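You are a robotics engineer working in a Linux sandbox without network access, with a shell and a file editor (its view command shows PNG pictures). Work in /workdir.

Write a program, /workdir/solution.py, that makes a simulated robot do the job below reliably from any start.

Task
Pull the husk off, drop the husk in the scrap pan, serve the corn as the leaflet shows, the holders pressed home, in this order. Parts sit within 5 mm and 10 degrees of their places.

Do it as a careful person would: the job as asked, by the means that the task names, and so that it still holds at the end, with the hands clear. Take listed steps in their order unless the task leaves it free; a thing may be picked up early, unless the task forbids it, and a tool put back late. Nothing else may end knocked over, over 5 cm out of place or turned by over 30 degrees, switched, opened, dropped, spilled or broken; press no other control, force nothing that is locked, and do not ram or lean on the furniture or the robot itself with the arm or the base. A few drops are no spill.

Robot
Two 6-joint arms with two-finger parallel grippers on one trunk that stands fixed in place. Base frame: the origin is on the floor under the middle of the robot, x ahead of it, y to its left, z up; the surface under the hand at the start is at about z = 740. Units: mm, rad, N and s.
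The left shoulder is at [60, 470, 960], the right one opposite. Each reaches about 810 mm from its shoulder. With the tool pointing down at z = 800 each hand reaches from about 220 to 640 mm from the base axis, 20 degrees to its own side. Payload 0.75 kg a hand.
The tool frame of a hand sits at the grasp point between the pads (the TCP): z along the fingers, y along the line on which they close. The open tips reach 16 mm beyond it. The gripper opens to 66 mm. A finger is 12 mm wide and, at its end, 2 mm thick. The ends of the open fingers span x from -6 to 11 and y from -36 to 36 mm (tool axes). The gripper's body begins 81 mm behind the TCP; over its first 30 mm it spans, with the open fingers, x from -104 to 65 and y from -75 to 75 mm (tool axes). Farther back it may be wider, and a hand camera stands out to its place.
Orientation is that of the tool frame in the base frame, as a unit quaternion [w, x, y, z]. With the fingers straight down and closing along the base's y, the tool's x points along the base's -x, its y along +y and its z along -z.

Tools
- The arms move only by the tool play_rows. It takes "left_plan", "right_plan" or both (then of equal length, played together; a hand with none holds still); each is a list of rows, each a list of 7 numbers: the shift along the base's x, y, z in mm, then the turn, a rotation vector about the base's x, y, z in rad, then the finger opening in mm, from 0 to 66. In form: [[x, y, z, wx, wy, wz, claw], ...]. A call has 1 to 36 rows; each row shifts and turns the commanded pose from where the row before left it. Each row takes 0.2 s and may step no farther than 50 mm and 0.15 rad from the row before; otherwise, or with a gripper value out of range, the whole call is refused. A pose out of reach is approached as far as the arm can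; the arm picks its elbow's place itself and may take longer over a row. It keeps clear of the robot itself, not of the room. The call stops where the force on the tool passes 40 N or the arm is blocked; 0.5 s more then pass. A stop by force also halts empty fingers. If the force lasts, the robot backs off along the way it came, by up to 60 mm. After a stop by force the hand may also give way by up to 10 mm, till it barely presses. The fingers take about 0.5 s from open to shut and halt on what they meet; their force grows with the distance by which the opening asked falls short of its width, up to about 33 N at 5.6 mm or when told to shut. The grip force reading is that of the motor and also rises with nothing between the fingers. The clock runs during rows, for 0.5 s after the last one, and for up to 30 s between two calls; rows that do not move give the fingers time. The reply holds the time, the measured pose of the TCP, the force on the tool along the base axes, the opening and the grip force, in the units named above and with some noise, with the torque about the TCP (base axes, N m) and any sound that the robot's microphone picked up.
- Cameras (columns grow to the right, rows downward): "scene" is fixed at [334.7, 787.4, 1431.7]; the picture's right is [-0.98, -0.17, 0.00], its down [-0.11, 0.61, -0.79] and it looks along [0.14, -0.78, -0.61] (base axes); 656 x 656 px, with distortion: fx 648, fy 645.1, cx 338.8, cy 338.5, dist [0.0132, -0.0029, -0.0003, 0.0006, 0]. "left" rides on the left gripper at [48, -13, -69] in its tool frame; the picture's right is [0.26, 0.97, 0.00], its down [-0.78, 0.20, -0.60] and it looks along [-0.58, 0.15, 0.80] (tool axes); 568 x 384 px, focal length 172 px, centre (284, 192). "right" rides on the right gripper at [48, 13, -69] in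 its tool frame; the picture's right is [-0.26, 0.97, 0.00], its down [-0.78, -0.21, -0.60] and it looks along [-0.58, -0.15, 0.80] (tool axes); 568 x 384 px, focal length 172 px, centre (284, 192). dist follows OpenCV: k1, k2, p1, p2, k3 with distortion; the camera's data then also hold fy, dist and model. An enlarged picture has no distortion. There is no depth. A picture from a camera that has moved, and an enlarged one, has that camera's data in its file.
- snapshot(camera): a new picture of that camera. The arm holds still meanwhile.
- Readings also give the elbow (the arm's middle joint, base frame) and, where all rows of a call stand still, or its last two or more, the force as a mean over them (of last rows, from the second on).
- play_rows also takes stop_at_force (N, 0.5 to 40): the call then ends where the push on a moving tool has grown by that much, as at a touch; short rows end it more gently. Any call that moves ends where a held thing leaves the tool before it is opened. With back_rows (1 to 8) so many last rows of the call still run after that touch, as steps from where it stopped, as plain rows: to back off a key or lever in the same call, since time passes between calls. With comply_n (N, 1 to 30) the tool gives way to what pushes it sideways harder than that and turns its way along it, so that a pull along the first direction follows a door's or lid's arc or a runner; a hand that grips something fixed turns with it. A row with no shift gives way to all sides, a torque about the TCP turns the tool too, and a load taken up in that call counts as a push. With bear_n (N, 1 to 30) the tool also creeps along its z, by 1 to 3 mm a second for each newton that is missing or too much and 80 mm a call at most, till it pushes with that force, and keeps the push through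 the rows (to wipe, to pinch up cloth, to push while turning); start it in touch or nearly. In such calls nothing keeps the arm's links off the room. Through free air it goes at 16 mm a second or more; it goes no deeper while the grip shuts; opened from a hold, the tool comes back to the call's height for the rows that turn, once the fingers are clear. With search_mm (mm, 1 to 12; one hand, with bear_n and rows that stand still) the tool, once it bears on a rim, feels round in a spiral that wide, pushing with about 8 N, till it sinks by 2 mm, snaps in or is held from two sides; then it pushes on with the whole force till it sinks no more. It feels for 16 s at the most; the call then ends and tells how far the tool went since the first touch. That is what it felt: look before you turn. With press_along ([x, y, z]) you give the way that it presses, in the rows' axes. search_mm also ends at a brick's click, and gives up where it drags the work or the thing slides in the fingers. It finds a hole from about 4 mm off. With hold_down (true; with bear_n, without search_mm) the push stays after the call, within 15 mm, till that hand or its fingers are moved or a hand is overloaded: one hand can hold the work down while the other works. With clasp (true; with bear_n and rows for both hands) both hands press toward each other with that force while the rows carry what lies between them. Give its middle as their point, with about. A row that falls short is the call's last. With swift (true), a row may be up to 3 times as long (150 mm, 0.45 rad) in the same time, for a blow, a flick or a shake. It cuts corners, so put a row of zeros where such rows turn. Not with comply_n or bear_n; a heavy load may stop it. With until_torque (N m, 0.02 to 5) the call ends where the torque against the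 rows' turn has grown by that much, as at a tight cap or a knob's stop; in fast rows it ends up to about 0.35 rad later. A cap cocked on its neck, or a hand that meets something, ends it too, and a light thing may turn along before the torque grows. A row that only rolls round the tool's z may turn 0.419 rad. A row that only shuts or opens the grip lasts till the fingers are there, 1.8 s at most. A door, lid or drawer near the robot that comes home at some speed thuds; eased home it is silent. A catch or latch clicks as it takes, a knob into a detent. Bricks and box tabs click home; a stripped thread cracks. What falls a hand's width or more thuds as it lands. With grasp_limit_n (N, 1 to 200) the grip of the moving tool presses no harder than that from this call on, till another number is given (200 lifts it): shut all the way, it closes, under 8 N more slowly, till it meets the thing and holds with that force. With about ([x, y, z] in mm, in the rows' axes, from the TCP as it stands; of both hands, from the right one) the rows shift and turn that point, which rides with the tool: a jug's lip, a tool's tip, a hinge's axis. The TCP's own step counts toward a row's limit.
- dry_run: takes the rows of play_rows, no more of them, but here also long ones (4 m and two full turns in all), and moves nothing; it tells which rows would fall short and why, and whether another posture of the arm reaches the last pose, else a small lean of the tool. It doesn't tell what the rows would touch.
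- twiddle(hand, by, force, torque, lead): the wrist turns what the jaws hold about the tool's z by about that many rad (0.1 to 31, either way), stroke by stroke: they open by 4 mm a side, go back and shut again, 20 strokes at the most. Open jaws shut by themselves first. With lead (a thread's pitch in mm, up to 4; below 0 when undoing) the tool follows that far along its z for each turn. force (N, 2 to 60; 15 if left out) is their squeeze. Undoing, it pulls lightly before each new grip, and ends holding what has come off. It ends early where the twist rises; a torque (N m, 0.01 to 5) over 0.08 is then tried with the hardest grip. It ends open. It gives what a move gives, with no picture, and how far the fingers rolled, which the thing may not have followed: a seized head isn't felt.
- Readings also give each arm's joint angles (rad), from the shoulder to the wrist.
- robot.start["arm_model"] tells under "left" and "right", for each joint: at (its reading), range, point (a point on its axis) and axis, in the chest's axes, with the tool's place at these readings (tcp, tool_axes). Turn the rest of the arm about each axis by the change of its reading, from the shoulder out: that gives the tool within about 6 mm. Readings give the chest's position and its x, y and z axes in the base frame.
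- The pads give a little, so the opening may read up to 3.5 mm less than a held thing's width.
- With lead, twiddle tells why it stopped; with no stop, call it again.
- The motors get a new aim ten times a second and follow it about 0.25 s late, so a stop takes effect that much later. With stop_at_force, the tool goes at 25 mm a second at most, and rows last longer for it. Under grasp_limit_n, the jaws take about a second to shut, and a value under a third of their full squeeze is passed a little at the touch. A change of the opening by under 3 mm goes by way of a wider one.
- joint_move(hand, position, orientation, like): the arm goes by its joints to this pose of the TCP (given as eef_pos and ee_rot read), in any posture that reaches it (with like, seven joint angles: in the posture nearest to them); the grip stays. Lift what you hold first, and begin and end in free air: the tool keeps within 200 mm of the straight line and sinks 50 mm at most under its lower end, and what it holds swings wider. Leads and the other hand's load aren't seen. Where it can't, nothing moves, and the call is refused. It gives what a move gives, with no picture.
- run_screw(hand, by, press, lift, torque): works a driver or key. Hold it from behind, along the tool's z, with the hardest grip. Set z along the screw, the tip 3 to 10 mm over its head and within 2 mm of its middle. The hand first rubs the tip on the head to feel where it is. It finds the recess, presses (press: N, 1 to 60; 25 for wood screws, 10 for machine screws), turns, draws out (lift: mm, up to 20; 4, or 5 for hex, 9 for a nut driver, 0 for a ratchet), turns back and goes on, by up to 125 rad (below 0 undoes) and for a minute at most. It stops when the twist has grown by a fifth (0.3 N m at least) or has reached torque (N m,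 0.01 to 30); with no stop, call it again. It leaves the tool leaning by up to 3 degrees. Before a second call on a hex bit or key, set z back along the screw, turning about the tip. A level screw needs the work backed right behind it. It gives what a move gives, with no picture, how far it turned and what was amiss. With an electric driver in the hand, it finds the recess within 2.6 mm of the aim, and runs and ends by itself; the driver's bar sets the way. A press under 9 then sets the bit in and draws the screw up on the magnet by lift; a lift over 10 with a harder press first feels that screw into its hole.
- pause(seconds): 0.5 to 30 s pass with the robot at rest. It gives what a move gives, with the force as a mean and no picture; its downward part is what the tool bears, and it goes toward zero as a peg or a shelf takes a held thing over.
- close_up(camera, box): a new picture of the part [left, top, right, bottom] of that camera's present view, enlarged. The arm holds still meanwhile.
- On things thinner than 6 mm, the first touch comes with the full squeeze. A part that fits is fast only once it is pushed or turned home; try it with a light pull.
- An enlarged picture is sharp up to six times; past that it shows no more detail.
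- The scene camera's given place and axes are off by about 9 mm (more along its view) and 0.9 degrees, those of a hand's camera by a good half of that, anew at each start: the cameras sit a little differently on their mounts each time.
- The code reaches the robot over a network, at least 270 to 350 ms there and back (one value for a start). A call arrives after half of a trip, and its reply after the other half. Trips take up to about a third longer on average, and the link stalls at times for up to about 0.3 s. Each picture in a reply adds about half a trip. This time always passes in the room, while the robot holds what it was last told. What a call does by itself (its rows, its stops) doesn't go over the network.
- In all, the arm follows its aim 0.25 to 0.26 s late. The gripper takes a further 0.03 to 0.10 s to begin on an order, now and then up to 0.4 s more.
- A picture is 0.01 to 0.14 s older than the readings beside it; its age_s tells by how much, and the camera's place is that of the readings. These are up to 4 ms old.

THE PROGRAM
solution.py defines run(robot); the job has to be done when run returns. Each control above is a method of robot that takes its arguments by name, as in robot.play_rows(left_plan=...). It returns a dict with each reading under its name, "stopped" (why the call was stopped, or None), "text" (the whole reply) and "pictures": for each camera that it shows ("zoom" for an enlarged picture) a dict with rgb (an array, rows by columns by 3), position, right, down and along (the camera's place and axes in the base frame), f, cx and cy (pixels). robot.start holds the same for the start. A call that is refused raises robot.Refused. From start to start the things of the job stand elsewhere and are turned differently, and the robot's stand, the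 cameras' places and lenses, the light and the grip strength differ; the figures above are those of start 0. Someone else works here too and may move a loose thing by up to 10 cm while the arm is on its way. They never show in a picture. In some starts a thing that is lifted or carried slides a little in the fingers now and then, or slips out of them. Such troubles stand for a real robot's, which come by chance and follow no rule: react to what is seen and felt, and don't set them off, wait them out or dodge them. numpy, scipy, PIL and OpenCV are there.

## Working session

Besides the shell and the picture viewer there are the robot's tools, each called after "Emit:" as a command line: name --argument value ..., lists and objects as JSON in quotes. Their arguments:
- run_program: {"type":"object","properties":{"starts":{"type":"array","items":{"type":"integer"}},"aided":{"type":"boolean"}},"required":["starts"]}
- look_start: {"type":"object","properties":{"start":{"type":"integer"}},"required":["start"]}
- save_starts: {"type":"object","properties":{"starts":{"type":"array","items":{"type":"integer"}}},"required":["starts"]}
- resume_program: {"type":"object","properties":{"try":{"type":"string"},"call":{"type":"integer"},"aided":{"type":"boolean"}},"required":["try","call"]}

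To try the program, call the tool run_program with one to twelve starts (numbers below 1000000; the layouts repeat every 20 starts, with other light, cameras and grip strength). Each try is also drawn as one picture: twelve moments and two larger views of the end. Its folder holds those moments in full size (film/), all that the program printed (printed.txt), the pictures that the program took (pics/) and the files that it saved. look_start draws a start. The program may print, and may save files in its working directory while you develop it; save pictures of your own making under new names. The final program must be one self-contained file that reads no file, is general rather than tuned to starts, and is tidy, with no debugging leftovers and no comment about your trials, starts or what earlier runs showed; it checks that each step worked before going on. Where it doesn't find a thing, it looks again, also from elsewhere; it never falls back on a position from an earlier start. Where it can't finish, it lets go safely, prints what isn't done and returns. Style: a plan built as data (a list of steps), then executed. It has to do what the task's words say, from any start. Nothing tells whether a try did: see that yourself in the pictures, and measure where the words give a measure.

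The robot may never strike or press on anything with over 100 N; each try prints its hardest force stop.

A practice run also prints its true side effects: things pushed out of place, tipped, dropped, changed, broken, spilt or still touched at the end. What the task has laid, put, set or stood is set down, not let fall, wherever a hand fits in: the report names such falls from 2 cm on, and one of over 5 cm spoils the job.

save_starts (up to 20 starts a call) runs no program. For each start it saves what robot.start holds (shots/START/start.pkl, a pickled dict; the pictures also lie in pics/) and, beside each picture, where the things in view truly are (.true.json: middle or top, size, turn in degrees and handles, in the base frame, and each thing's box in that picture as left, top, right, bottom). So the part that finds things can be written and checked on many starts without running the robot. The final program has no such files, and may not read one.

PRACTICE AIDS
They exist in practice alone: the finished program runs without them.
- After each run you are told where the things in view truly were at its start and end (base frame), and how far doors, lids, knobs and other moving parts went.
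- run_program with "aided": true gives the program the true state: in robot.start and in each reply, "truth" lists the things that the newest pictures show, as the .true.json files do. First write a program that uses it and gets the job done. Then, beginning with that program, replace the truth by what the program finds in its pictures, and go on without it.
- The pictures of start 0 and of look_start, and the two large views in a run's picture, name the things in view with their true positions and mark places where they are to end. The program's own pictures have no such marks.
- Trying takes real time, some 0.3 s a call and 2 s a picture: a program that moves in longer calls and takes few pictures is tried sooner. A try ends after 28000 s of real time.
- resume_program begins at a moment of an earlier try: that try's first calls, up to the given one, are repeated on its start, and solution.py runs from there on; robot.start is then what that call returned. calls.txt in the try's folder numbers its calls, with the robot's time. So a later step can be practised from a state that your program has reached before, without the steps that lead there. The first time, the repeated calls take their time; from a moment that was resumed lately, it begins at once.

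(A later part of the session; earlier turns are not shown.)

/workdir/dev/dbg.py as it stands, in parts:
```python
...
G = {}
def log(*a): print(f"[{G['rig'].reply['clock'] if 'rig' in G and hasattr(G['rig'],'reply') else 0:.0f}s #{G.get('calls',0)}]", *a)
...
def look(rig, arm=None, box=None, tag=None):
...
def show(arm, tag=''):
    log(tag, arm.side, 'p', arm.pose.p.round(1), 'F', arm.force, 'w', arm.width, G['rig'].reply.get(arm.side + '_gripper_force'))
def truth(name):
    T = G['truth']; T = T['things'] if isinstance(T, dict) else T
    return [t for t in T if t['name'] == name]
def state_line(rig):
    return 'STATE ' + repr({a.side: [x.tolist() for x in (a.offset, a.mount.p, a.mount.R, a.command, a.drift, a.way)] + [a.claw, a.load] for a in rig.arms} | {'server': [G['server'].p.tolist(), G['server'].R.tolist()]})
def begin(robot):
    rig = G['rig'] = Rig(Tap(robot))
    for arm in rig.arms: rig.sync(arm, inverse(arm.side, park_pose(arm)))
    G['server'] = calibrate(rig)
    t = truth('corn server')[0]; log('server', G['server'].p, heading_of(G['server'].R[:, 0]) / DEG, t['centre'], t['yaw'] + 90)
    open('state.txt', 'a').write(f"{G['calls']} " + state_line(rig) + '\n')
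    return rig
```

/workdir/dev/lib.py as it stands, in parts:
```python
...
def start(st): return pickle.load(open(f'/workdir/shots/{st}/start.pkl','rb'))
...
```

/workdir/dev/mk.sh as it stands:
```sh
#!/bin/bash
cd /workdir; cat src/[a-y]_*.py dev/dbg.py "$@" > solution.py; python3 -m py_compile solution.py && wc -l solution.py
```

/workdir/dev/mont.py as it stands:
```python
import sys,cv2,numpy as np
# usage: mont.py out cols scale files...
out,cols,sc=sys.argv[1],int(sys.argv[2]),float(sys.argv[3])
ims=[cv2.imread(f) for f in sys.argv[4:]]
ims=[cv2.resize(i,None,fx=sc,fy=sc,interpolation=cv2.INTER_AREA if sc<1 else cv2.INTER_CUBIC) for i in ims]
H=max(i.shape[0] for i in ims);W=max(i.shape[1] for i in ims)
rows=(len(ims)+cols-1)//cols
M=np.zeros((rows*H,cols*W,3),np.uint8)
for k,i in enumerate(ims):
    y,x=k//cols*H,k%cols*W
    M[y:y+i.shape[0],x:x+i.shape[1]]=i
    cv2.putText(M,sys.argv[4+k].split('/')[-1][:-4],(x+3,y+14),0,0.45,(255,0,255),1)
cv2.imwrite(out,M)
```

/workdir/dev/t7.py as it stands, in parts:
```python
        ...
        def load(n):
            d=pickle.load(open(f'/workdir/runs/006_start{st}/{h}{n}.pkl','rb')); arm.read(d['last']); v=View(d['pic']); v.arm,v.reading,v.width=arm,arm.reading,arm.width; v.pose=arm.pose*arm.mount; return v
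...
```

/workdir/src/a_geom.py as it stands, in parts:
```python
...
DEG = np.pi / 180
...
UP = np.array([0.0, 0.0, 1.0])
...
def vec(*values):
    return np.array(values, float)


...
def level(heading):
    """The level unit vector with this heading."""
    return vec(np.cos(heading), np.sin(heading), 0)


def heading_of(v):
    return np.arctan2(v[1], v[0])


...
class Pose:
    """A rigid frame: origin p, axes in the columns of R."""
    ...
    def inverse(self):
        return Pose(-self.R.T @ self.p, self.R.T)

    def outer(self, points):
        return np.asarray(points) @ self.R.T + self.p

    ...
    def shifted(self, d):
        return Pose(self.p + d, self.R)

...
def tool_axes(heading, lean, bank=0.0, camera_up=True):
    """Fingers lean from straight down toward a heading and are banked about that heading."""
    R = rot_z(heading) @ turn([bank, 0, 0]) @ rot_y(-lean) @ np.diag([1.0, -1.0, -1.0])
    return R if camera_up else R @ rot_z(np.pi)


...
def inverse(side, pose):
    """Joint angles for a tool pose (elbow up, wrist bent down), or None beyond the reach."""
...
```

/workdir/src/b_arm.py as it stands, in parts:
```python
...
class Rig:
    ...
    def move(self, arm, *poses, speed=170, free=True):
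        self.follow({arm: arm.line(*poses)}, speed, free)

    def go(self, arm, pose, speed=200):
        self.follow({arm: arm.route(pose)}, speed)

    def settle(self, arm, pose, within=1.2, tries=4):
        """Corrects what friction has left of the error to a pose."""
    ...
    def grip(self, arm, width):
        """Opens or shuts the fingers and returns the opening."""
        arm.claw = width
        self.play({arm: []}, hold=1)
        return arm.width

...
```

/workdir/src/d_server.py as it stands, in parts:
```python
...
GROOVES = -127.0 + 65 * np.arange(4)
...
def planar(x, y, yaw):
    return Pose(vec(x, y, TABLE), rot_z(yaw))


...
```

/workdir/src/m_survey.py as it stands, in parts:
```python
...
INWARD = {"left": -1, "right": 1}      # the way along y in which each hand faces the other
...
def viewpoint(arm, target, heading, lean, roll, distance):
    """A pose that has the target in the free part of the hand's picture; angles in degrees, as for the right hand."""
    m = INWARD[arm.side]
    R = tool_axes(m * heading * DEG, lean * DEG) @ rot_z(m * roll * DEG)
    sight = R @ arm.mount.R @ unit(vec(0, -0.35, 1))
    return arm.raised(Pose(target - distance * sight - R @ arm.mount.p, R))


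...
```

Emit:
run_program --starts '[0,2,1]' --aided true

```text
start 0: the program ran to its end; ended at 194 s after 104 calls; force stops 0; side effects: none; picture: runs/008_start0/film.png
truly, at the start (base frame, mm): husk middle [330.0, 315.0, 778.0], turned -91.0 degrees; scrap pan inside top [529.0, -292.0, 744.0], turned 90.0 degrees; corn server middle [456.0, -31.0, 749.0], turned -87.0 degrees; trimmed cob middle [330.0, 248.0, 778.0], turned 91.0 degrees; trimmed cob middle [407.0, 257.0, 774.0], turned -95.0 degrees; trimmed cob middle [484.0, 257.0, 774.0], turned -95.0 degrees; trimmed cob middle [561.0, 257.0, 774.0], turned -96.0 degrees; butter crock middle [373.0, -386.0, 770.0], turned -94.0 degrees; corn holder middle [364.0, -182.0, 786.0], turned -94.0 degrees; corn holder middle [360.0, -228.0, 786.0], turned -94.0 degrees; corn holder middle [357.0, -274.0, 786.0], turned -94.0 degrees; corn holder middle [354.0, -319.0, 786.0], turned -94.0 degrees; corn holder middle [412.0, -185.0, 786.0], turned -94.0 degrees; corn holder middle [408.0, -231.0, 786.0], turned -94.0 degrees; corn holder middle [405.0, -277.0, 786.0], turned -94.0 degrees; corn holder middle [402.0, -323.0, 786.0], turned -94.0 degrees
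truly, at the end (base frame, mm): husk middle [331.0, 310.0, 778.0], turned -177.0 degrees; scrap pan inside top [529.0, -292.0, 744.0], turned 90.0 degrees; corn server middle [456.0, -31.0, 749.0], turned -87.0 degrees; trimmed cob middle [332.0, 243.0, 778.0], turned 176.0 degrees; trimmed cob middle [407.0, 257.0, 774.0], turned -95.0 degrees; trimmed cob middle [484.0, 257.0, 774.0], turned -95.0 degrees; trimmed cob middle [561.0, 257.0, 774.0], turned -95.0 degrees; butter crock middle [373.0, -386.0, 770.0], turned -94.0 degrees; corn holder middle [364.0, -182.0, 786.0], turned -94.0 degrees; corn holder middle [360.0, -228.0, 786.0], turned -94.0 degrees; corn holder middle [357.0, -274.0, 786.0], turned -94.0 degrees; corn holder middle [354.0, -319.0, 786.0], turned -94.0 degrees; corn holder middle [412.0, -185.0, 786.0], turned -94.0 degrees; corn holder middle [408.0, -231.0, 786.0], turned -94.0 degrees; corn holder middle [405.0, -277.0, 786.0], turned -94.0 degrees; corn holder middle [402.0, -323.0, 786.0], turned -94.0 degrees
[0s #0] /workdir/runs/008_start0 True
[71s #28] calibration [0.46 0.49 0.35 0.34 0.36 0.34 0.34] [np.float64(0.71), np.float64(0.64), np.float64(0.74), np.float64(0.8), np.float64(0.73), np.float64(0.66), np.float64(0.76)]
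[71s #28] server [455.31 -31.21 740.  ] 2.9426653574544757 [456.0, -31.0, 749.0] 3.0
[80s #32] at left p [331.7 193.3 775.1] F [ 0.3 -1.1  1.3] w 66.0 0.0
[82s #33] shut left p [331.2 194.3 773.7] F [-0.1 -1.4  2.9] w 41.1 33.2
[88s #39] RESULT 20 True 55 -3 [90, 90, 102] 41.1 19.7
[104s #50] at left p [329.1 190.7 780.7] F [-3.   3.8  0.5] w 66.0 0.0
[106s #51] shut left p [329.5 190.2 780.5] F [-2.   4.1  0. ] w 43.5 32.7
[112s #57] RESULT 20 True 55 4 [91, 91, 102] 43.9 19.7
[124s #64] at left p [333.1 190.9 777.4] F [-2.7  3.6  1.8] w 65.6 0.0
[126s #65] shut left p [333.4 190.5 777. ] F [-2.7  2.9  1.7] w 43.5 32.9
[132s #71] RESULT 38 True 53 0 [90, 90, 101] 43.7 20.3
[151s #80] at left p [332.9 190.  778.3] F [ 4.5 -6.8 -3.7] w 65.6 0.0
[153s #81] shut left p [333.  189.9 778.3] F [ 1.9 -2.9  0.3] w 43.5 33.3
[159s #87] RESULT 50 False 53 0 [90, 90, 102] 43.7 20.3
[181s #94] at left p [332.5 193.8 773.8] F [-3.3  5.   2.2] w 65.6 0.2
[183s #95] shut left p [332.5 193.  773.6] F [-2.9  6.5  2.7] w 41.7 32.3
[189s #101] RESULT 50 False 50 -4 [90, 90, 102] 41.8 20.2

start 2: the program ran to its end; ended at 186 s after 88 calls; force stops 0; side effects: none; picture: runs/008_start2/film.png
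truly, at the start (base frame, mm): husk middle [330.0, 315.0, 778.0], turned -91.0 degrees; scrap pan inside top [524.0, -285.0, 744.0], turned 92.0 degrees; corn server middle [433.0, 5.0, 749.0], turned -88.0 degrees; trimmed cob middle [330.0, 248.0, 778.0], turned 91.0 degrees; trimmed cob middle [407.0, 257.0, 774.0], turned -95.0 degrees; trimmed cob middle [484.0, 257.0, 774.0], turned -95.0 degrees; trimmed cob middle [561.0, 257.0, 774.0], turned -96.0 degrees; butter crock middle [368.0, -376.0, 770.0], turned -89.0 degrees; corn holder middle [340.0, -173.0, 786.0], turned -89.0 degrees; corn holder middle [341.0, -219.0, 786.0], turned -89.0 degrees; corn holder middle [341.0, -265.0, 786.0], turned -89.0 degrees; corn holder middle [342.0, -311.0, 786.0], turned -89.0 degrees; corn holder middle [388.0, -172.0, 786.0], turned -89.0 degrees; corn holder middle [389.0, -218.0, 786.0], turned -89.0 degrees; corn holder middle [389.0, -264.0, 786.0], turned -89.0 degrees; corn holder middle [390.0, -310.0, 786.0], turned -89.0 degrees
truly, at the end (base frame, mm): husk middle [327.0, 311.0, 779.0], turned -178.0 degrees; scrap pan inside top [524.0, -285.0, 744.0], turned 92.0 degrees; corn server middle [433.0, 5.0, 749.0], turned -88.0 degrees; trimmed cob middle [330.0, 244.0, 779.0], turned -178.0 degrees; trimmed cob middle [407.0, 257.0, 774.0], turned -96.0 degrees; trimmed cob middle [484.0, 257.0, 774.0], turned -96.0 degrees; trimmed cob middle [561.0, 257.0, 774.0], turned -96.0 degrees; butter crock middle [368.0, -376.0, 770.0], turned -89.0 degrees; corn holder middle [340.0, -173.0, 786.0], turned -89.0 degrees; corn holder middle [341.0, -219.0, 786.0], turned -89.0 degrees; corn holder middle [341.0, -265.0, 786.0], turned -89.0 degrees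; corn holder middle [342.0, -311.0, 786.0], turned -89.0 degrees; corn holder middle [388.0, -172.0, 786.0], turned -89.0 degrees; corn holder middle [389.0, -218.0, 786.0], turned -89.0 degrees; corn holder middle [389.0, -264.0, 786.0], turned -89.0 degrees; corn holder middle [390.0, -310.0, 786.0], turned -89.0 degrees
[0s #0] /workdir/runs/008_start2 True
[80s #32] calibration [0.4  0.37 0.5  0.38 0.37 0.36 0.52 0.36] [np.float64(0.78), np.float64(0.77), np.float64(0.75), np.float64(0.83), np.float64(0.79), np.float64(0.76), np.float64(0.78), np.float64(0.81)]
[80s #32] server [432.06  14.03 740.  ] 3.341422488033726 [433.0, 5.0, 749.0] 2.0
[89s #36] at left p [330.4 193.3 775.4] F [-0.1  0.5  1.6] w 66.0 0.1
[91s #37] shut left p [329.8 193.3 774.6] F [ 0.2 -0.7  2.6] w 41.5 33.1
[93s #39] RESULT 20 True 55 -3 [101] 41.5 32.6
[105s #46] at left p [332.8 190.6 781.7] F [ 0.4 -0.6  1. ] w 66.0 0.1
[107s #47] shut left p [331.1 190.9 780.8] F [-0.3 -1.2  3.4] w 43.9 32.8
[109s #49] RESULT 20 True 55 4 [102] 43.9 32.9
[126s #60] at left p [332.7 194.6 775.7] F [ 0.3 -0.2  0.6] w 65.6 0.0
[128s #61] shut left p [331.  195.4 774.6] F [0.1 0.5 3.2] w 43.5 32.8
[130s #63] RESULT 38 True 53 0 [102] 43.5 33.4
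[149s #71] at left p [334.3 194.5 779. ] F [ 3.7 -5.5 -2.5] w 65.5 0.0
[151s #72] shut left p [333.6 194.9 778.7] F [ 2.3 -3.9 -0.2] w 43.2 33.0
[153s #74] RESULT 50 False 53 0 [100] 43.0 33.3
[177s #82] at left p [330.  194.3 774.7] F [ 0.4  0.6 -1.6] w 66.0 0.0
[179s #83] shut left p [330.1 192.8 776. ] F [0.2 0.7 0.2] w 42.7 33.0
[181s #85] RESULT 50 False 50 -4 [101] 42.7 32.3

start 1: the program ran to its end; ended at 182 s after 89 calls; force stops 0; side effects: none; picture: runs/008_start1/film.png
truly, at the start (base frame, mm): husk middle [336.0, 329.0, 778.0], turned -96.0 degrees; scrap pan inside top [527.0, -286.0, 744.0], turned 80.0 degrees; corn server middle [455.0, 10.0, 749.0], turned -94.0 degrees; trimmed cob middle [330.0, 262.0, 778.0], turned 86.0 degrees; trimmed cob middle [408.0, 265.0, 774.0], turned -100.0 degrees; trimmed cob middle [484.0, 258.0, 774.0], turned -100.0 degrees; trimmed cob middle [561.0, 252.0, 774.0], turned -100.0 degrees; butter crock middle [354.0, -389.0, 770.0], turned -93.0 degrees; corn holder middle [341.0, -185.0, 786.0], turned -93.0 degrees; corn holder middle [339.0, -231.0, 786.0], turned -93.0 degrees; corn holder middle [336.0, -277.0, 786.0], turned -93.0 degrees; corn holder middle [334.0, -323.0, 786.0], turned -93.0 degrees; corn holder middle [389.0, -187.0, 786.0], turned -93.0 degrees; corn holder middle [387.0, -233.0, 786.0], turned -93.0 degrees; corn holder middle [384.0, -279.0, 786.0], turned -93.0 degrees; corn holder middle [382.0, -325.0, 786.0], turned -93.0 degrees
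truly, at the end (base frame, mm): husk middle [335.0, 335.0, 779.0], turned 179.0 degrees; scrap pan inside top [527.0, -286.0, 744.0], turned 80.0 degrees; corn server middle [455.0, 10.0, 749.0], turned -94.0 degrees; trimmed cob middle [333.0, 260.0, 778.0], turned 179.0 degrees; trimmed cob middle [409.0, 265.0, 774.0], turned -100.0 degrees; trimmed cob middle [485.0, 258.0, 774.0], turned -100.0 degrees; trimmed cob middle [562.0, 252.0, 774.0], turned -100.0 degrees; butter crock middle [354.0, -389.0, 770.0], turned -93.0 degrees; corn holder middle [341.0, -185.0, 786.0], turned -93.0 degrees; corn holder middle [339.0, -231.0, 786.0], turned -93.0 degrees; corn holder middle [336.0, -277.0, 786.0], turned -93.0 degrees; corn holder middle [334.0, -323.0, 786.0], turned -93.0 degrees; corn holder middle [389.0, -187.0, 786.0], turned -93.0 degrees; corn holder middle [387.0, -233.0, 786.0], turned -93.0 degrees; corn holder middle [384.0, -279.0, 786.0], turned -93.0 degrees; corn holder middle [382.0, -325.0, 786.0], turned -93.0 degrees
[0s #0] /workdir/runs/008_start1 True
[73s #28] calibration [0.32 0.37 0.44 0.32 0.4  0.34 0.57 0.41] [np.float64(0.85), np.float64(0.74), np.float64(0.64), np.float64(0.8), np.float64(0.8), np.float64(0.76), np.float64(0.67), np.float64(0.73)]
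[73s #28] server [450.46   9.49 740.  ] -3.328549119147099 [455.0, 10.0, 749.0] -4.0
[82s #32] at left p [326.1 207.6 775. ] F [ 0.2 -1.3  1.9] w 66.0 0.0
[84s #33] shut left p [326.1 208.  774. ] F [-1.1 -0.9  3.2] w 40.8 32.8
[90s #39] RESULT 20 True 55 -3 [91, 91, 102] 41.0 20.3
[102s #46] at left p [329.2 206.4 782.9] F [ 0.6 -0.4  1.6] w 66.0 0.0
[104s #47] shut left p [325.9 204.9 782. ] F [-0.8 -3.2  7. ] w 43.7 32.5
[105s #49] RESULT 20 True 55 4 [98] 43.7 32.5
[120s #58] at left p [325.5 207.6 778.9] F [-2.3  1.5  1.1] w 65.8 0.1
[122s #59] shut left p [326.1 207.4 779. ] F [-2.1  2.7  0.1] w 43.2 33.1
[122s #60] TEXT heard: pop
[124s #61] RESULT 38 True 53 0 [102] 43.2 32.8
[141s #68] at left p [327.2 209.2 778.7] F [-1.9  4.3  2. ] w 66.0 0.1
[143s #69] shut left p [326.4 208.8 778.3] F [-2.6  5.   2.4] w 43.4 33.1
[144s #71] RESULT 50 False 53 0 [101] 43.4 33.1
[168s #79] at left p [328.  212.5 773. ] F [-0.1 -1.3  1.4] w 66.0 0.0
[170s #80] shut left p [327.6 213.4 772.2] F [ 1.6 -0.5  0.9] w 41.5 33.0
[176s #86] RESULT 50 False 50 -4 [91, 91, 102] 41.3 19.5
```

```bash
cd /workdir; for s in 0 2 1; do grep -E "RESULT|server|calib|True|False|shut" runs/008_start$s/printed.txt | cut -c1-150; done
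```

```text
[0s #0] /workdir/runs/008_start0 True
[71s #28] calibration [0.46 0.49 0.35 0.34 0.36 0.34 0.34] [np.float64(0.71), np.float64(0.64), np.float64(0.74), np.float64(0.8), np.float64(0.73), n
[71s #28] server [455.31 -31.21 740.  ] 2.9426653574544757 [456.0, -31.0, 749.0] 3.0
[82s #33] shut left p [331.2 194.3 773.7] F [-0.1 -1.4  2.9] w 41.1 33.2
[88s #39] RESULT 20 True 55 -3 [90, 90, 102] 41.1 19.7
[106s #51] shut left p [329.5 190.2 780.5] F [-2.   4.1  0. ] w 43.5 32.7
[112s #57] RESULT 20 True 55 4 [91, 91, 102] 43.9 19.7
[126s #65] shut left p [333.4 190.5 777. ] F [-2.7  2.9  1.7] w 43.5 32.9
[132s #71] RESULT 38 True 53 0 [90, 90, 101] 43.7 20.3
[153s #81] shut left p [333.  189.9 778.3] F [ 1.9 -2.9  0.3] w 43.5 33.3
[159s #87] RESULT 50 False 53 0 [90, 90, 102] 43.7 20.3
[183s #95] shut left p [332.5 193.  773.6] F [-2.9  6.5  2.7] w 41.7 32.3
[189s #101] RESULT 50 False 50 -4 [90, 90, 102] 41.8 20.2
[0s #0] /workdir/runs/008_start2 True
[80s #32] calibration [0.4  0.37 0.5  0.38 0.37 0.36 0.52 0.36] [np.float64(0.78), np.float64(0.77), np.float64(0.75), np.float64(0.83), np.float64(0.
[80s #32] server [432.06  14.03 740.  ] 3.341422488033726 [433.0, 5.0, 749.0] 2.0
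[91s #37] shut left p [329.8 193.3 774.6] F [ 0.2 -0.7  2.6] w 41.5 33.1
[93s #39] RESULT 20 True 55 -3 [101] 41.5 32.6
[107s #47] shut left p [331.1 190.9 780.8] F [-0.3 -1.2  3.4] w 43.9 32.8
[109s #49] RESULT 20 True 55 4 [102] 43.9 32.9
[128s #61] shut left p [331.  195.4 774.6] F [0.1 0.5 3.2] w 43.5 32.8
[130s #63] RESULT 38 True 53 0 [102] 43.5 33.4
[151s #72] shut left p [333.6 194.9 778.7] F [ 2.3 -3.9 -0.2] w 43.2 33.0
[153s #74] RESULT 50 False 53 0 [100] 43.0 33.3
[179s #83] shut left p [330.1 192.8 776. ] F [0.2 0.7 0.2] w 42.7 33.0
[181s #85] RESULT 50 False 50 -4 [101] 42.7 32.3
[0s #0] /workdir/runs/008_start1 True
[73s #28] calibration [0.32 0.37 0.44 0.32 0.4  0.34 0.57 0.41] [np.float64(0.85), np.float64(0.74), np.float64(0.64), np.float64(0.8), np.float64(0.8
[73s #28] server [450.46   9.49 740.  ] -3.328549119147099 [455.0, 10.0, 749.0] -4.0
[84s #33] shut left p [326.1 208.  774. ] F [-1.1 -0.9  3.2] w 40.8 32.8
[90s #39] RESULT 20 True 55 -3 [91, 91, 102] 41.0 20.3
[104s #47] shut left p [325.9 204.9 782. ] F [-0.8 -3.2  7. ] w 43.7 32.5
[105s #49] RESULT 20 True 55 4 [98] 43.7 32.5
[122s #59] shut left p [326.1 207.4 779. ] F [-2.1  2.7  0.1] w 43.2 33.1
[124s #61] RESULT 38 True 53 0 [102] 43.2 32.8
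[143s #69] shut left p [326.4 208.8 778.3] F [-2.6  5.   2.4] w 43.4 33.1
[144s #71] RESULT 50 False 53 0 [101] 43.4 33.1
[170s #80] shut left p [327.6 213.4 772.2] F [ 1.6 -0.5  0.9] w 41.5 33.0
[176s #86] RESULT 50 False 50 -4 [91, 91, 102] 41.3 19.5
```

```bash
cd /workdir; python3 - <<'E'
import pickle,glob
seen={}
for f in glob.glob('runs/007_start0/v*.pkl'):
    for t in pickle.load(open(f,'rb'))['truth']: seen.setdefault(t['name'],t)
for t in seen.values(): print(t)
E
cat > dev/x3.py <<'E'
def axis_of(t):
    d = level(t['yaw'] * DEG); return d if d[1] > 0 else -d
def run(robot):
    rig = begin(robot); L, Rr = rig.arms; server = G['server']; T0 = robot.start['truth']
    ts = [t for t in T0 if t['name'] == 'corn server'][0]; M = server * planar(*ts['centre'][:2], (ts['yaw'] + 90) * DEG).inverse()
    yaw = heading_of(server.R[:, 0])
    cob = sorted([t for t in T0 if t['name'] == 'trimmed cob'], key=lambda t: t['centre'][0])[1]; d = axis_of(cob)
    g = Pose(M.outer(cob['centre']) + 7 * UP, tool_axes(heading_of(-d), 25 * DEG))
    rig.go(L, g.shifted(110 * UP)); rig.look(L, tag='cobhigh'); rig.move(L, g.shifted(45 * UP)); rig.look(L, tag='cobnear'); rig.move(L, g, speed=60); rig.settle(L, g); rig.grip(L, 0); show(L, 'shut'); L.load = .2
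    p = Pose(server.outer([GROOVES[0], 0, 37]), tool_axes(yaw - 90 * DEG, 25 * DEG))
    rig.move(L, g.shifted(50 * UP), p.shifted(50 * UP), p.shifted(15 * UP)); rig.settle(L, p.shifted(15 * UP)); rig.look(L, tag='cobheld'); log(truth('trimmed cob')[0])
    rig.move(L, p.shifted(-1 * UP), speed=30, free=False); show(L, 'down'); L.load = 0; rig.grip(L, 56); rig.move(L, p.shifted(80 * UP)); rig.look(L, tag='cobplaced')
    log([M.inverse().outer(p.p)], [t['centre'] for t in truth('trimmed cob')], truth('corn server')[0]['centre'])
    rig.go(L, Pose(vec(380, 200, 900), tool_axes(-90 * DEG, 60 * DEG, 0, False)))
    rig.go(Rr, viewpoint(Rr, vec(420, -280, 770), 180, 0, 0, 260)); rig.look(Rr, tag='holders')
    hs = sorted([t for t in T0 if t['name'] == 'corn holder'], key=lambda t: -t['centre'][1]); byaw = (hs[0]['yaw'] + 90) * DEG
    hs = sorted(hs, key=lambda t: np.dot(t['centre'], level(byaw)) - .2 * np.dot(t['centre'], level(byaw + np.pi / 2)))
    def pick(t, z):
        c = M.outer(t['centre']); R = tool_axes(-10 * DEG, 70 * DEG, 0, False)
        g = Pose(vec(c[0], c[1], z) - R @ vec(2.7, 0, 6), R); pre = g.shifted(-35 * level(-10 * DEG) + 8 * UP)
        Rr.claw = 34; rig.go(Rr, pre); rig.settle(Rr, pre); rig.look(Rr, tag='hpre'); rig.move(Rr, g, speed=50); rig.settle(Rr, g); rig.look(Rr, tag='hat'); rig.grip(Rr, 0); show(Rr, 'shut')
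        rig.move(Rr, g.shifted(10 * UP), speed=30, free=False); show(Rr, 'up10'); rig.move(Rr, g.shifted(70 * UP), speed=80); show(Rr, 'up'); rig.look(Rr, tag='hheld'); rig.look(Rr, (194, 100, 374, 222), tag='hheldz')
    pick(hs[0], 808)
    X = vec(380, 0, 900); R = tool_axes(90 * DEG, 70 * DEG, 0, False); gr = Pose(X - R @ vec(2.7, 0, 6), R)
    rig.go(Rr, gr); rig.settle(Rr, gr); rig.look(Rr, tag='present'); log([t for t in truth('corn holder') if t['centre'][2] > 830])
    R = tool_axes(-90 * DEG, 70 * DEG, 0, False); gl = Pose(X - 18 * UP - R @ vec(2.7, 0, 6), R); L.claw = 34
    rig.go(L, gl.shifted([0, 40, 0])); rig.settle(L, gl.shifted([0, 40, 0])); rig.look(L, tag='takepre'); rig.look(L, (194, 100, 374, 222), tag='takeprez')
    rig.move(L, gl, speed=40); log(rig.reply['text'][:300]); rig.settle(L, gl); show(L, 'take'); show(Rr); rig.look(L, (194, 100, 374, 222), tag='takeatz'); rig.look(tag='hand')
    rig.grip(L, 0); show(L, 'shut'); rig.grip(Rr, 34); rig.move(Rr, gr.shifted([0, -60, 10])); show(L, 'taken'); rig.look(L, (194, 100, 374, 222), tag='takenz'); log([t for t in truth('corn holder') if t['centre'][2] > 830])
    def ready(arm, gap):
        m = INWARD[arm.side]; R = tool_axes(yaw + m * 90 * DEG, 20 * DEG)
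        return Pose(server.outer([GROOVES[0], -m * (75 + gap), 30]) - R @ vec(2.7, 0, 6), R)
    rig.go(L, ready(L, 45).shifted(30 * UP)); rig.look(L, tag='lready'); rig.look(L, (194, 40, 374, 162), tag='lreadyz')
    pick(hs[1], 797)
    rig.go(Rr, ready(Rr, 48).shifted(30 * UP)); rig.look(Rr, tag='rready'); rig.look(Rr, (194, 40, 374, 162), tag='rreadyz')
    for arm, gap in ((L, 42), (Rr, 48)):
        rig.move(arm, ready(arm, gap), speed=40); rig.settle(arm, ready(arm, gap)); rig.look(arm, tag='low'); rig.look(arm, (194, 40, 374, 162), tag='lowz'); show(arm)
    log([t for t in truth('corn holder') if t['centre'][1] > -165])
    open('state.txt', 'a').write(f"{G['calls']} " + state_line(rig) + '\n')
E
dev/mk.sh dev/x3.py
```

```text
{'name': 'husk', 'centre': [330.0, 315.0, 778.0], 'size': [53.0, 53.0, 204.0], 'yaw': -178.0, 'tilt': 90, 'foot_top_z': [752.0, 805.0]}
{'name': 'scrap pan inside', 'top': [529.0, -292.0, 744.0], 'size': [260.0, 112.0], 'yaw': 90.0}
{'name': 'corn server', 'centre': [456.0, -31.0, 749.0], 'size': [184.0, 324.0, 18.0], 'yaw': -87.0, 'tilt': 0, 'foot_top_z': [740.0, 758.0]}
{'name': 'trimmed cob', 'centre': [329.0, 248.0, 778.0], 'size': [44.0, 44.0, 150.0], 'yaw': -180.0, 'tilt': 90, 'foot_top_z': [756.0, 801.0]}
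{'name': 'butter crock', 'centre': [373.0, -386.0, 770.0], 'size': [44.0, 44.0, 36.0], 'yaw': -94.0, 'tilt': 0, 'foot_top_z': [752.0, 788.0]}
{'name': 'corn holder', 'centre': [364.0, -182.0, 786.0], 'size': [22.0, 22.0, 60.0], 'yaw': -94.0, 'tilt': 0, 'foot_top_z': [756.0, 816.0]}
{'name': 'holder board', 'centre': [380.0, -288.0, 758.0], 'size': [270.0, 120.0, 36.0], 'yaw': -94.0, 'tilt': 0, 'foot_top_z': [740.0, 776.0]}
{'name': 'cob board', 'centre': [445.0, 295.0, 748.0], 'size': [275.0, 300.0, 16.0], 'yaw': -90.0, 'tilt': 0, 'foot_top_z': [740.0, 756.0]}
{'name': 'scrap pan', 'centre': [529.0, -292.0, 765.0], 'size': [275.0, 125.0, 50.0], 'yaw': -90.0, 'tilt': 0, 'foot_top_z': [740.0, 790.0]}
838 solution.py
```

Emit:
run_program --starts '[1,3]' --aided true

```text
start 1: the program ran to its end; ended at 242 s after 126 calls; force stops 0; side effects: none; picture: runs/009_start1/film.png
truly, at the start (base frame, mm): husk middle [336.0, 329.0, 778.0], turned -96.0 degrees; scrap pan inside top [527.0, -286.0, 744.0], turned 80.0 degrees; corn server middle [455.0, 10.0, 749.0], turned -94.0 degrees; trimmed cob middle [330.0, 262.0, 778.0], turned 86.0 degrees; trimmed cob middle [408.0, 265.0, 774.0], turned -100.0 degrees; trimmed cob middle [484.0, 258.0, 774.0], turned -100.0 degrees; trimmed cob middle [561.0, 252.0, 774.0], turned -100.0 degrees; butter crock middle [354.0, -389.0, 770.0], turned -93.0 degrees; corn holder middle [341.0, -185.0, 786.0], turned -93.0 degrees; corn holder middle [339.0, -231.0, 786.0], turned -93.0 degrees; corn holder middle [336.0, -277.0, 786.0], turned -93.0 degrees; corn holder middle [334.0, -323.0, 786.0], turned -93.0 degrees; corn holder middle [389.0, -187.0, 786.0], turned -93.0 degrees; corn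 holder middle [387.0, -233.0, 786.0], turned -93.0 degrees; corn holder middle [384.0, -279.0, 786.0], turned -93.0 degrees; corn holder middle [382.0, -325.0, 786.0], turned -93.0 degrees
truly, at the end (base frame, mm): husk middle [336.0, 329.0, 778.0], turned -95.0 degrees; scrap pan inside top [527.0, -286.0, 744.0], turned 80.0 degrees; corn server middle [455.0, 10.0, 749.0], turned -94.0 degrees; trimmed cob middle [330.0, 262.0, 778.0], turned 85.0 degrees; trimmed cob middle [331.0, 19.0, 771.0], turned -3.0 degrees; trimmed cob middle [484.0, 258.0, 774.0], turned -88.0 degrees; trimmed cob middle [561.0, 252.0, 774.0], turned -88.0 degrees; butter crock middle [354.0, -389.0, 770.0], turned -93.0 degrees; corn holder middle [394.0, -38.0, 758.0], turned -7.0 degrees; corn holder middle [339.0, -231.0, 786.0], turned -93.0 degrees; corn holder middle [336.0, -277.0, 786.0], turned -93.0 degrees; corn holder middle [334.0, -323.0, 786.0], turned -93.0 degrees; corn holder middle [389.0, -187.0, 786.0], turned -93.0 degrees; corn holder middle [387.0, -233.0, 786.0], turned -93.0 degrees; corn holder middle [384.0, -279.0, 786.0], turned -93.0 degrees; corn holder middle [382.0, -325.0, 786.0], turned -93.0 degrees
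short by 7.0 mm and 0.017 rad)
[199s #98] TEXT right hand out of reach, approached as far as the arm can: row 1 (row 1: the arm would meet the robot's body; short by 17.0 mm and 0.052 rad)
[200s #99] TEXT right hand out of reach, approached as far as the arm can: row 1 (row 1: the arm would meet the robot's body; short by 17.0 mm and 0.052 rad)
[201s #100] TEXT right hand out of reach, approached as far as the arm can: row 1 (row 1: the arm would meet the robot's body; short by 17.0 mm and 0.052 rad)
[207s #104] TEXT right hand out of reach, approached as far as the arm can: row 1 (row 1: the arm would meet the robot's body; short by 21.0 mm and 0.07 rad)
[208s #105] TEXT right hand out of reach, approached as far as the arm can: row 1 (row 1: the arm would meet the robot's body; short by 27.0 mm and 0.087 rad)
[209s #106] TEXT right hand out of reach, approached as far as the arm can: row 1 (row 1: the arm would meet the robot's body; short by 27.0 mm and 0.087 rad)
[212s #108] shut right p [ 302.2 -255.2  828.5] F [-0.4  0.9  1.4] w 0.0 23.7
[215s #109] up10 right p [ 340.9 -169.8 1041.4] F [-0.9 -2.4  1.3] w 0.0 23.0
[220s #110] up right p [ 345.1 -169.2 1094.9] F [ 1.9  4.9 -2.2] w 0.0 22.5
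[220s #113] TEXT right hand out of reach, approached as far as the arm can: row 18 (row 18: joint 5 at its end (1 is at the shoulder); short by 12.0 mm and 0.087 rad)
[228s #118]  left p [330.7 138.4 773.8] F [-2.3  3.   2.5] w 0.0 24.1
[228s #119] TEXT right hand out of reach, approached as far as the arm can: row 1 (row 1: joint 5 at its end (1 is at the shoulder); short by 21.0 mm and 0.087 rad)
[235s #121] TEXT right hand out of reach, approached as far as the arm can: row 5 (row 5: joint 6 at its end (1 is at the shoulder); short by 16.0 mm and 0.07 rad)
[237s #122] TEXT right hand out of reach, approached as far as the arm can: row 3 (row 3: joint 5 at its end (1 is at the shoulder); short by 5.0 mm and 0.035 rad)
[238s #123] TEXT right hand out of reach, approached as far as the arm can: row 1 (row 1: joint 5 at its end (1 is at the shoulder); short by 13.0 mm and 0.14 rad)
[240s #124] TEXT right hand out of reach, approached as far as the arm can: row 1 (row 1: joint 5 at its end (1 is at the shoulder); short by 23.0 mm and 0.14 rad)
[241s #126]  right p [ 321.1 -320.1 1010.1] F [ 1.6  1.8 -0.3] w 0.0 23.6
[241s #126] [{'name': 'corn holder', 'centre': [394.0, -38.0, 758.0], 'size': [22.0, 22.0, 60.0], 'yaw': -7.0, 'tilt': 95, 'foot_top_z': [741.0, 775.0]}]

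start 3: the program ran to its end; ended at 229 s after 116 calls; force stops 0; side effects: none; picture: runs/009_start3/film.png
truly, at the start (base frame, mm): husk middle [330.0, 315.0, 778.0], turned -91.0 degrees; scrap pan inside top [530.0, -290.0, 744.0], turned 90.0 degrees; corn server middle [455.0, 18.0, 749.0], turned -100.0 degrees; trimmed cob middle [330.0, 248.0, 778.0], turned 91.0 degrees; trimmed cob middle [407.0, 257.0, 774.0], turned -95.0 degrees; trimmed cob middle [484.0, 257.0, 774.0], turned -95.0 degrees; trimmed cob middle [561.0, 257.0, 774.0], turned -96.0 degrees; butter crock middle [374.0, -391.0, 770.0], turned -94.0 degrees; corn holder middle [362.0, -187.0, 786.0], turned -94.0 degrees; corn holder middle [360.0, -233.0, 786.0], turned -94.0 degrees; corn holder middle [357.0, -278.0, 786.0], turned -94.0 degrees; corn holder middle [354.0, -324.0, 786.0], turned -94.0 degrees; corn holder middle [410.0, -190.0, 786.0], turned -94.0 degrees; corn holder middle [408.0, -236.0, 786.0], turned -94.0 degrees; corn holder middle [405.0, -281.0, 786.0], turned -94.0 degrees; corn holder middle [402.0, -327.0, 786.0], turned -94.0 degrees
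truly, at the end (base frame, mm): husk middle [338.0, 326.0, 779.0], turned 163.0 degrees; corn server middle [455.0, 18.0, 749.0], turned -100.0 degrees; trimmed cob middle [319.0, 262.0, 779.0], turned 163.0 degrees; trimmed cob middle [334.0, 41.0, 771.0], turned -9.0 degrees; trimmed cob middle [484.0, 257.0, 774.0], turned -85.0 degrees; trimmed cob middle [561.0, 257.0, 774.0], turned -85.0 degrees; butter crock middle [374.0, -391.0, 770.0], turned -94.0 degrees; corn holder middle [359.0, -231.0, 786.0], turned -95.0 degrees; corn holder middle [357.0, -279.0, 786.0], turned -86.0 degrees; corn holder middle [354.0, -324.0, 786.0], turned -94.0 degrees; corn holder middle [410.0, -190.0, 786.0], turned -94.0 degrees; corn holder middle [407.0, -236.0, 786.0], turned -94.0 degrees; corn holder middle [404.0, -281.0, 786.0], turned -94.0 degrees; corn holder middle [402.0, -327.0, 786.0], turned -94.0 degrees; cob board middle [445.0, 295.0, 748.0], turned -90.0 degrees; holder board middle [380.0, -293.0, 758.0], turned -94.0 degrees
, 1.9]
left_wrist_torque: [-0.02, -0.05, -0.11]
left_gripper_width: 34.2
left_gripper_force: 0.0
left_joint angles: [0.726, 0.611, 0.0, 1.777, 1.838, 0.812, -2.37]
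left_elbow: [224
[148s #73] take left p [380.1   5.5 886.3] F [-2.7  2.5  1.9] w 34.2 0.0
[148s #73]  right p [379.4  -5.1 905. ] F [ 2.6  2.9 -2.3] w 14.6 28.8
[155s #76] shut left p [380.2   4.4 886.5] F [-1.6  2.1  2.5] w 19.3 28.6
[155s #77] TEXT heard: thud
[163s #78] taken left p [349.  -24.7 896.9] F [ -1.8 -19.7   2.3] w 8.7 28.5
[163s #79] []
[182s #85] TEXT right hand out of reach, approached as far as the arm can: row 1 (row 1: the arm would meet the robot's body; short by 11.0 mm and 0.017 rad)
[183s #86] TEXT right hand out of reach, approached as far as the arm can: row 1 (row 1: the arm would meet the robot's body; short by 11.0 mm and 0.017 rad)
[184s #87] TEXT right hand out of reach, approached as far as the arm can: row 1 (row 1: the arm would meet the robot's body; short by 11.0 mm and 0.017 rad)
[185s #88] TEXT right hand out of reach, approached as far as the arm can: row 1 (row 1: the arm would meet the robot's body; short by 10.0 mm and 0.017 rad)
[190s #92] TEXT right hand out of reach, approached as far as the arm can: row 1 (row 1: the arm would meet the robot's body; short by 18.0 mm and 0.035 rad)
[192s #93] TEXT right hand out of reach, approached as far as the arm can: row 1 (row 1: the arm would meet the robot's body; short by 19.0 mm and 0.052 rad)
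[193s #94] TEXT right hand out of reach, approached as far as the arm can: row 1 (row 1: the arm would meet the robot's body; short by 19.0 mm and 0.052 rad)
[195s #96] shut right p [ 354.2 -234.6  827.4] F [ 5.3  3.5 25.4] w 0.0 22.4
[198s #97] up10 right p [ 412.7 -254.8  929.2] F [ 0.2 -1.6 -2.5] w 0.0 22.6
[201s #98] up right p [ 415.2 -248.4  994.3] F [1.7 2.2 0.3] w 0.0 22.6
[215s #109]  left p [343.  158.9 774.2] F [-0.7  0.6 -3.5] w 0.0 22.0
[222s #111] TEXT right hand out of reach, approached as far as the arm can: row 3 (row 3: joint 6 at its end (1 is at the shoulder); short by 8.0 mm and 0.035 rad)
[223s #112] TEXT right hand out of reach, approached as far as the arm can: row 1 (row 1: joint 6 at its end (1 is at the shoulder); short by 22.0 mm and 0.122 rad)
[224s #113] TEXT right hand out of reach, approached as far as the arm can: row 1 (row 1: joint 6 at its end (1 is at the shoulder); short by 10.0 mm and 0.052 rad)
[228s #116]  right p [ 201.2 -261.   823.5] F [0.1 0.1 1.6] w 0.0 23.0
[228s #116] []
```

```bash
cd /workdir; for s in 1 3; do cut -c1-230 runs/009_start$s/printed.txt | grep -v "^left_" | head -24; done;  cd runs; python3 ../dev/mont.py ../dev/m1.png 3 1 009_start1/v*_{cobhigh,cobheld,cobplaced,holders}.png $(ls 009_start1/v*_{hpre,hat}.png | sort | head -2) $(ls 009_start1/v*_hheldz.png | head -1)  009_start1/v*_{present,takepre,takeprez,takeatz,takenz}.png
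```

```text
[72s #28] calibration [0.32 0.38 0.44 0.33 0.36 0.39 0.47 0.35] [np.float64(0.85), np.float64(0.75), np.float64(0.63), np.float64(0.8), np.float64(0.81), np.float64(0.76), np.float64(0.67), np.float64(0.73)]
[72s #28] server [450.61   9.89 740.  ] -3.2035704787218204 [455.0, 10.0, 749.0] -4.0
[88s #38] shut left p [399.2 264.3 780.3] F [ 2.8 -1.3  5.7] w 44.4 32.9
[94s #42] {'name': 'trimmed cob', 'centre': [330.0, 262.0, 778.0], 'size': [44.0, 44.0, 150.0], 'yaw': 85.0, 'tilt': 90, 'foot_top_z': [756.0, 800.0]}
[96s #43] down left p [324.3  17.1 779. ] F [-0.9  2.3  5. ] w 44.4 32.1
[99s #46] [array([328.31,  18.86, 777.  ])] [[330.0, 262.0, 778.0], [331.0, 19.0, 771.0], [484.0, 258.0, 774.0], [561.0, 252.0, 774.0]] [455.0, 10.0, 749.0]
[114s #51] TEXT right hand out of reach, approached as far as the arm can: row 1 (row 1: the arm would meet the robot's body; short by 9.0 mm and 0.017 rad)
[115s #52] TEXT right hand out of reach, approached as far as the arm can: row 1 (row 1: the arm would meet the robot's body; short by 4.0 mm and 0.017 rad)
[116s #53] TEXT right hand out of reach, approached as far as the arm can: row 1 (row 1: the arm would meet the robot's body; short by 4.0 mm and 0.017 rad)
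[117s #54] TEXT right hand out of reach, approached as far as the arm can: row 1 (row 1: the arm would meet the robot's body; short by 3.0 mm and 0.017 rad)
[121s #57] TEXT right hand out of reach, approached as far as the arm can: row 2 (row 2: the arm would meet the robot's body; short by 9.0 mm and 0.035 rad)
[122s #58] TEXT right hand out of reach, approached as far as the arm can: row 1 (row 1: the arm would meet the robot's body; short by 6.0 mm and 0.017 rad)
[123s #59] TEXT right hand out of reach, approached as far as the arm can: row 1 (row 1: the arm would meet the robot's body; short by 6.0 mm and 0.017 rad)
[125s #60] TEXT right hand out of reach, approached as far as the arm can: row 1 (row 1: the arm would meet the robot's body; short by 6.0 mm and 0.017 rad)
[128s #62] shut right p [ 333.6 -183.8  819.9] F [-1.1  0.9  2.4] w 14.6 32.4
[129s #63] up10 right p [ 337.1 -178.8  859.2] F [ 0.1  1.1 -3.1] w 14.4 32.9
[131s #64] up right p [ 338.3 -172.7  918.1] F [ 1.9  2.6 -3. ] w 14.4 32.9
[147s #73] [{'name': 'corn holder', 'centre': [383.0, -3.0, 870.0], 'size': [22.0, 22.0, 60.0], 'yaw': 9.0, 'tilt': 6, 'foot_top_z': [839.0, 902.0]}]
[158s #81] clock: 158.0
[163s #85] take left p [381.    3.7 889.6] F [ 0.6  0.4 -2. ] w 34.3 0.0
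[163s #85]  right p [377.8  -4.4 906.6] F [ 2.2  1.4 -1.4] w 14.6 32.7
[170s #88] shut left p [379.5   2.4 890.4] F [ 1.1 -0.6 -3.5] w 20.2 32.9
[170s #89] TEXT heard: thud
[178s #90] taken left p [363.1 -17.9 916.2] F [ -1.1 -13.    5.4] w 10.1 32.3
[72s #28] calibration [0.3  0.48 0.36 0.34 0.34 0.38 0.48 0.33] [np.float64(0.88), np.float64(0.8), np.float64(0.7), np.float64(0.82), np.float64(0.87), np.float64(0.81), np.float64(0.62), np.float64(0.78)]
[72s #28] server [447.71  17.82 740.  ] -9.457766314154005 [455.0, 18.0, 749.0] -10.0
[85s #36] shut left p [396.2 255.7 779.7] F [1.9 1.5 7.1] w 44.2 28.8
[93s #42] {'name': 'trimmed cob', 'centre': [330.0, 248.0, 778.0], 'size': [44.0, 44.0, 150.0], 'yaw': 90.0, 'tilt': 90, 'foot_top_z': [756.0, 800.0]}
[96s #43] down left p [323.   38.8 776.9] F [0.5 0.9 3.1] w 44.2 29.4
[99s #46] [array([329.93,  40.05, 777.  ])] [[330.0, 248.0, 778.0], [334.0, 41.0, 771.0], [484.0, 257.0, 774.0], [561.0, 257.0, 774.0]] [455.0, 18.0, 749.0]
[117s #54] TEXT right hand out of reach, approached as far as the arm can: row 1 (row 1: the arm would meet the robot's body; short by 5.0 mm and 0.017 rad)
[126s #61] shut right p [ 351.  -187.5  812.9] F [0.6 2.  0.1] w 15.1 29.1
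[128s #62] up10 right p [ 352.5 -187.7  823.4] F [ 0.4  2.8 -4.3] w 14.6 29.3
[130s #63] up right p [ 353.4 -185.9  884.1] F [ 1.4  2.7 -3.5] w 14.6 29.0
[142s #69] [{'name': 'corn holder', 'centre': [387.0, -2.0, 880.0], 'size': [22.0, 22.0, 60.0], 'yaw': 6.0, 'tilt': 2, 'foot_top_z': [849.0, 910.0]}]
[148s #73] clock: 148.0
[148s #73] take left p [380.1   5.5 886.3] F [-2.7  2.5  1.9] w 34.2 0.0
[148s #73]  right p [379.4  -5.1 905. ] F [ 2.6  2.9 -2.3] w 14.6 28.8
[155s #76] shut left p [380.2   4.4 886.5] F [-1.6  2.1  2.5] w 19.3 28.6
[155s #77] TEXT heard: thud
[163s #78] taken left p [349.  -24.7 896.9] F [ -1.8 -19.7   2.3] w 8.7 28.5
[163s #79] []
[182s #85] TEXT right hand out of reach, approached as far as the arm can: row 1 (row 1: the arm would meet the robot's body; short by 11.0 mm and 0.017 rad)
[183s #86] TEXT right hand out of reach, approached as far as the arm can: row 1 (row 1: the arm would meet the robot's body; short by 11.0 mm and 0.017 rad)
[184s #87] TEXT right hand out of reach, approached as far as the arm can: row 1 (row 1: the arm would meet the robot's body; short by 11.0 mm and 0.017 rad)
[185s #88] TEXT right hand out of reach, approached as far as the arm can: row 1 (row 1: the arm would meet the robot's body; short by 10.0 mm and 0.017 rad)
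[190s #92] TEXT right hand out of reach, approached as far as the arm can: row 1 (row 1: the arm would meet the robot's body; short by 18.0 mm and 0.035 rad)
[192s #93] TEXT right hand out of reach, approached as far as the arm can: row 1 (row 1: the arm would meet the robot's body; short by 19.0 mm and 0.052 rad)
```

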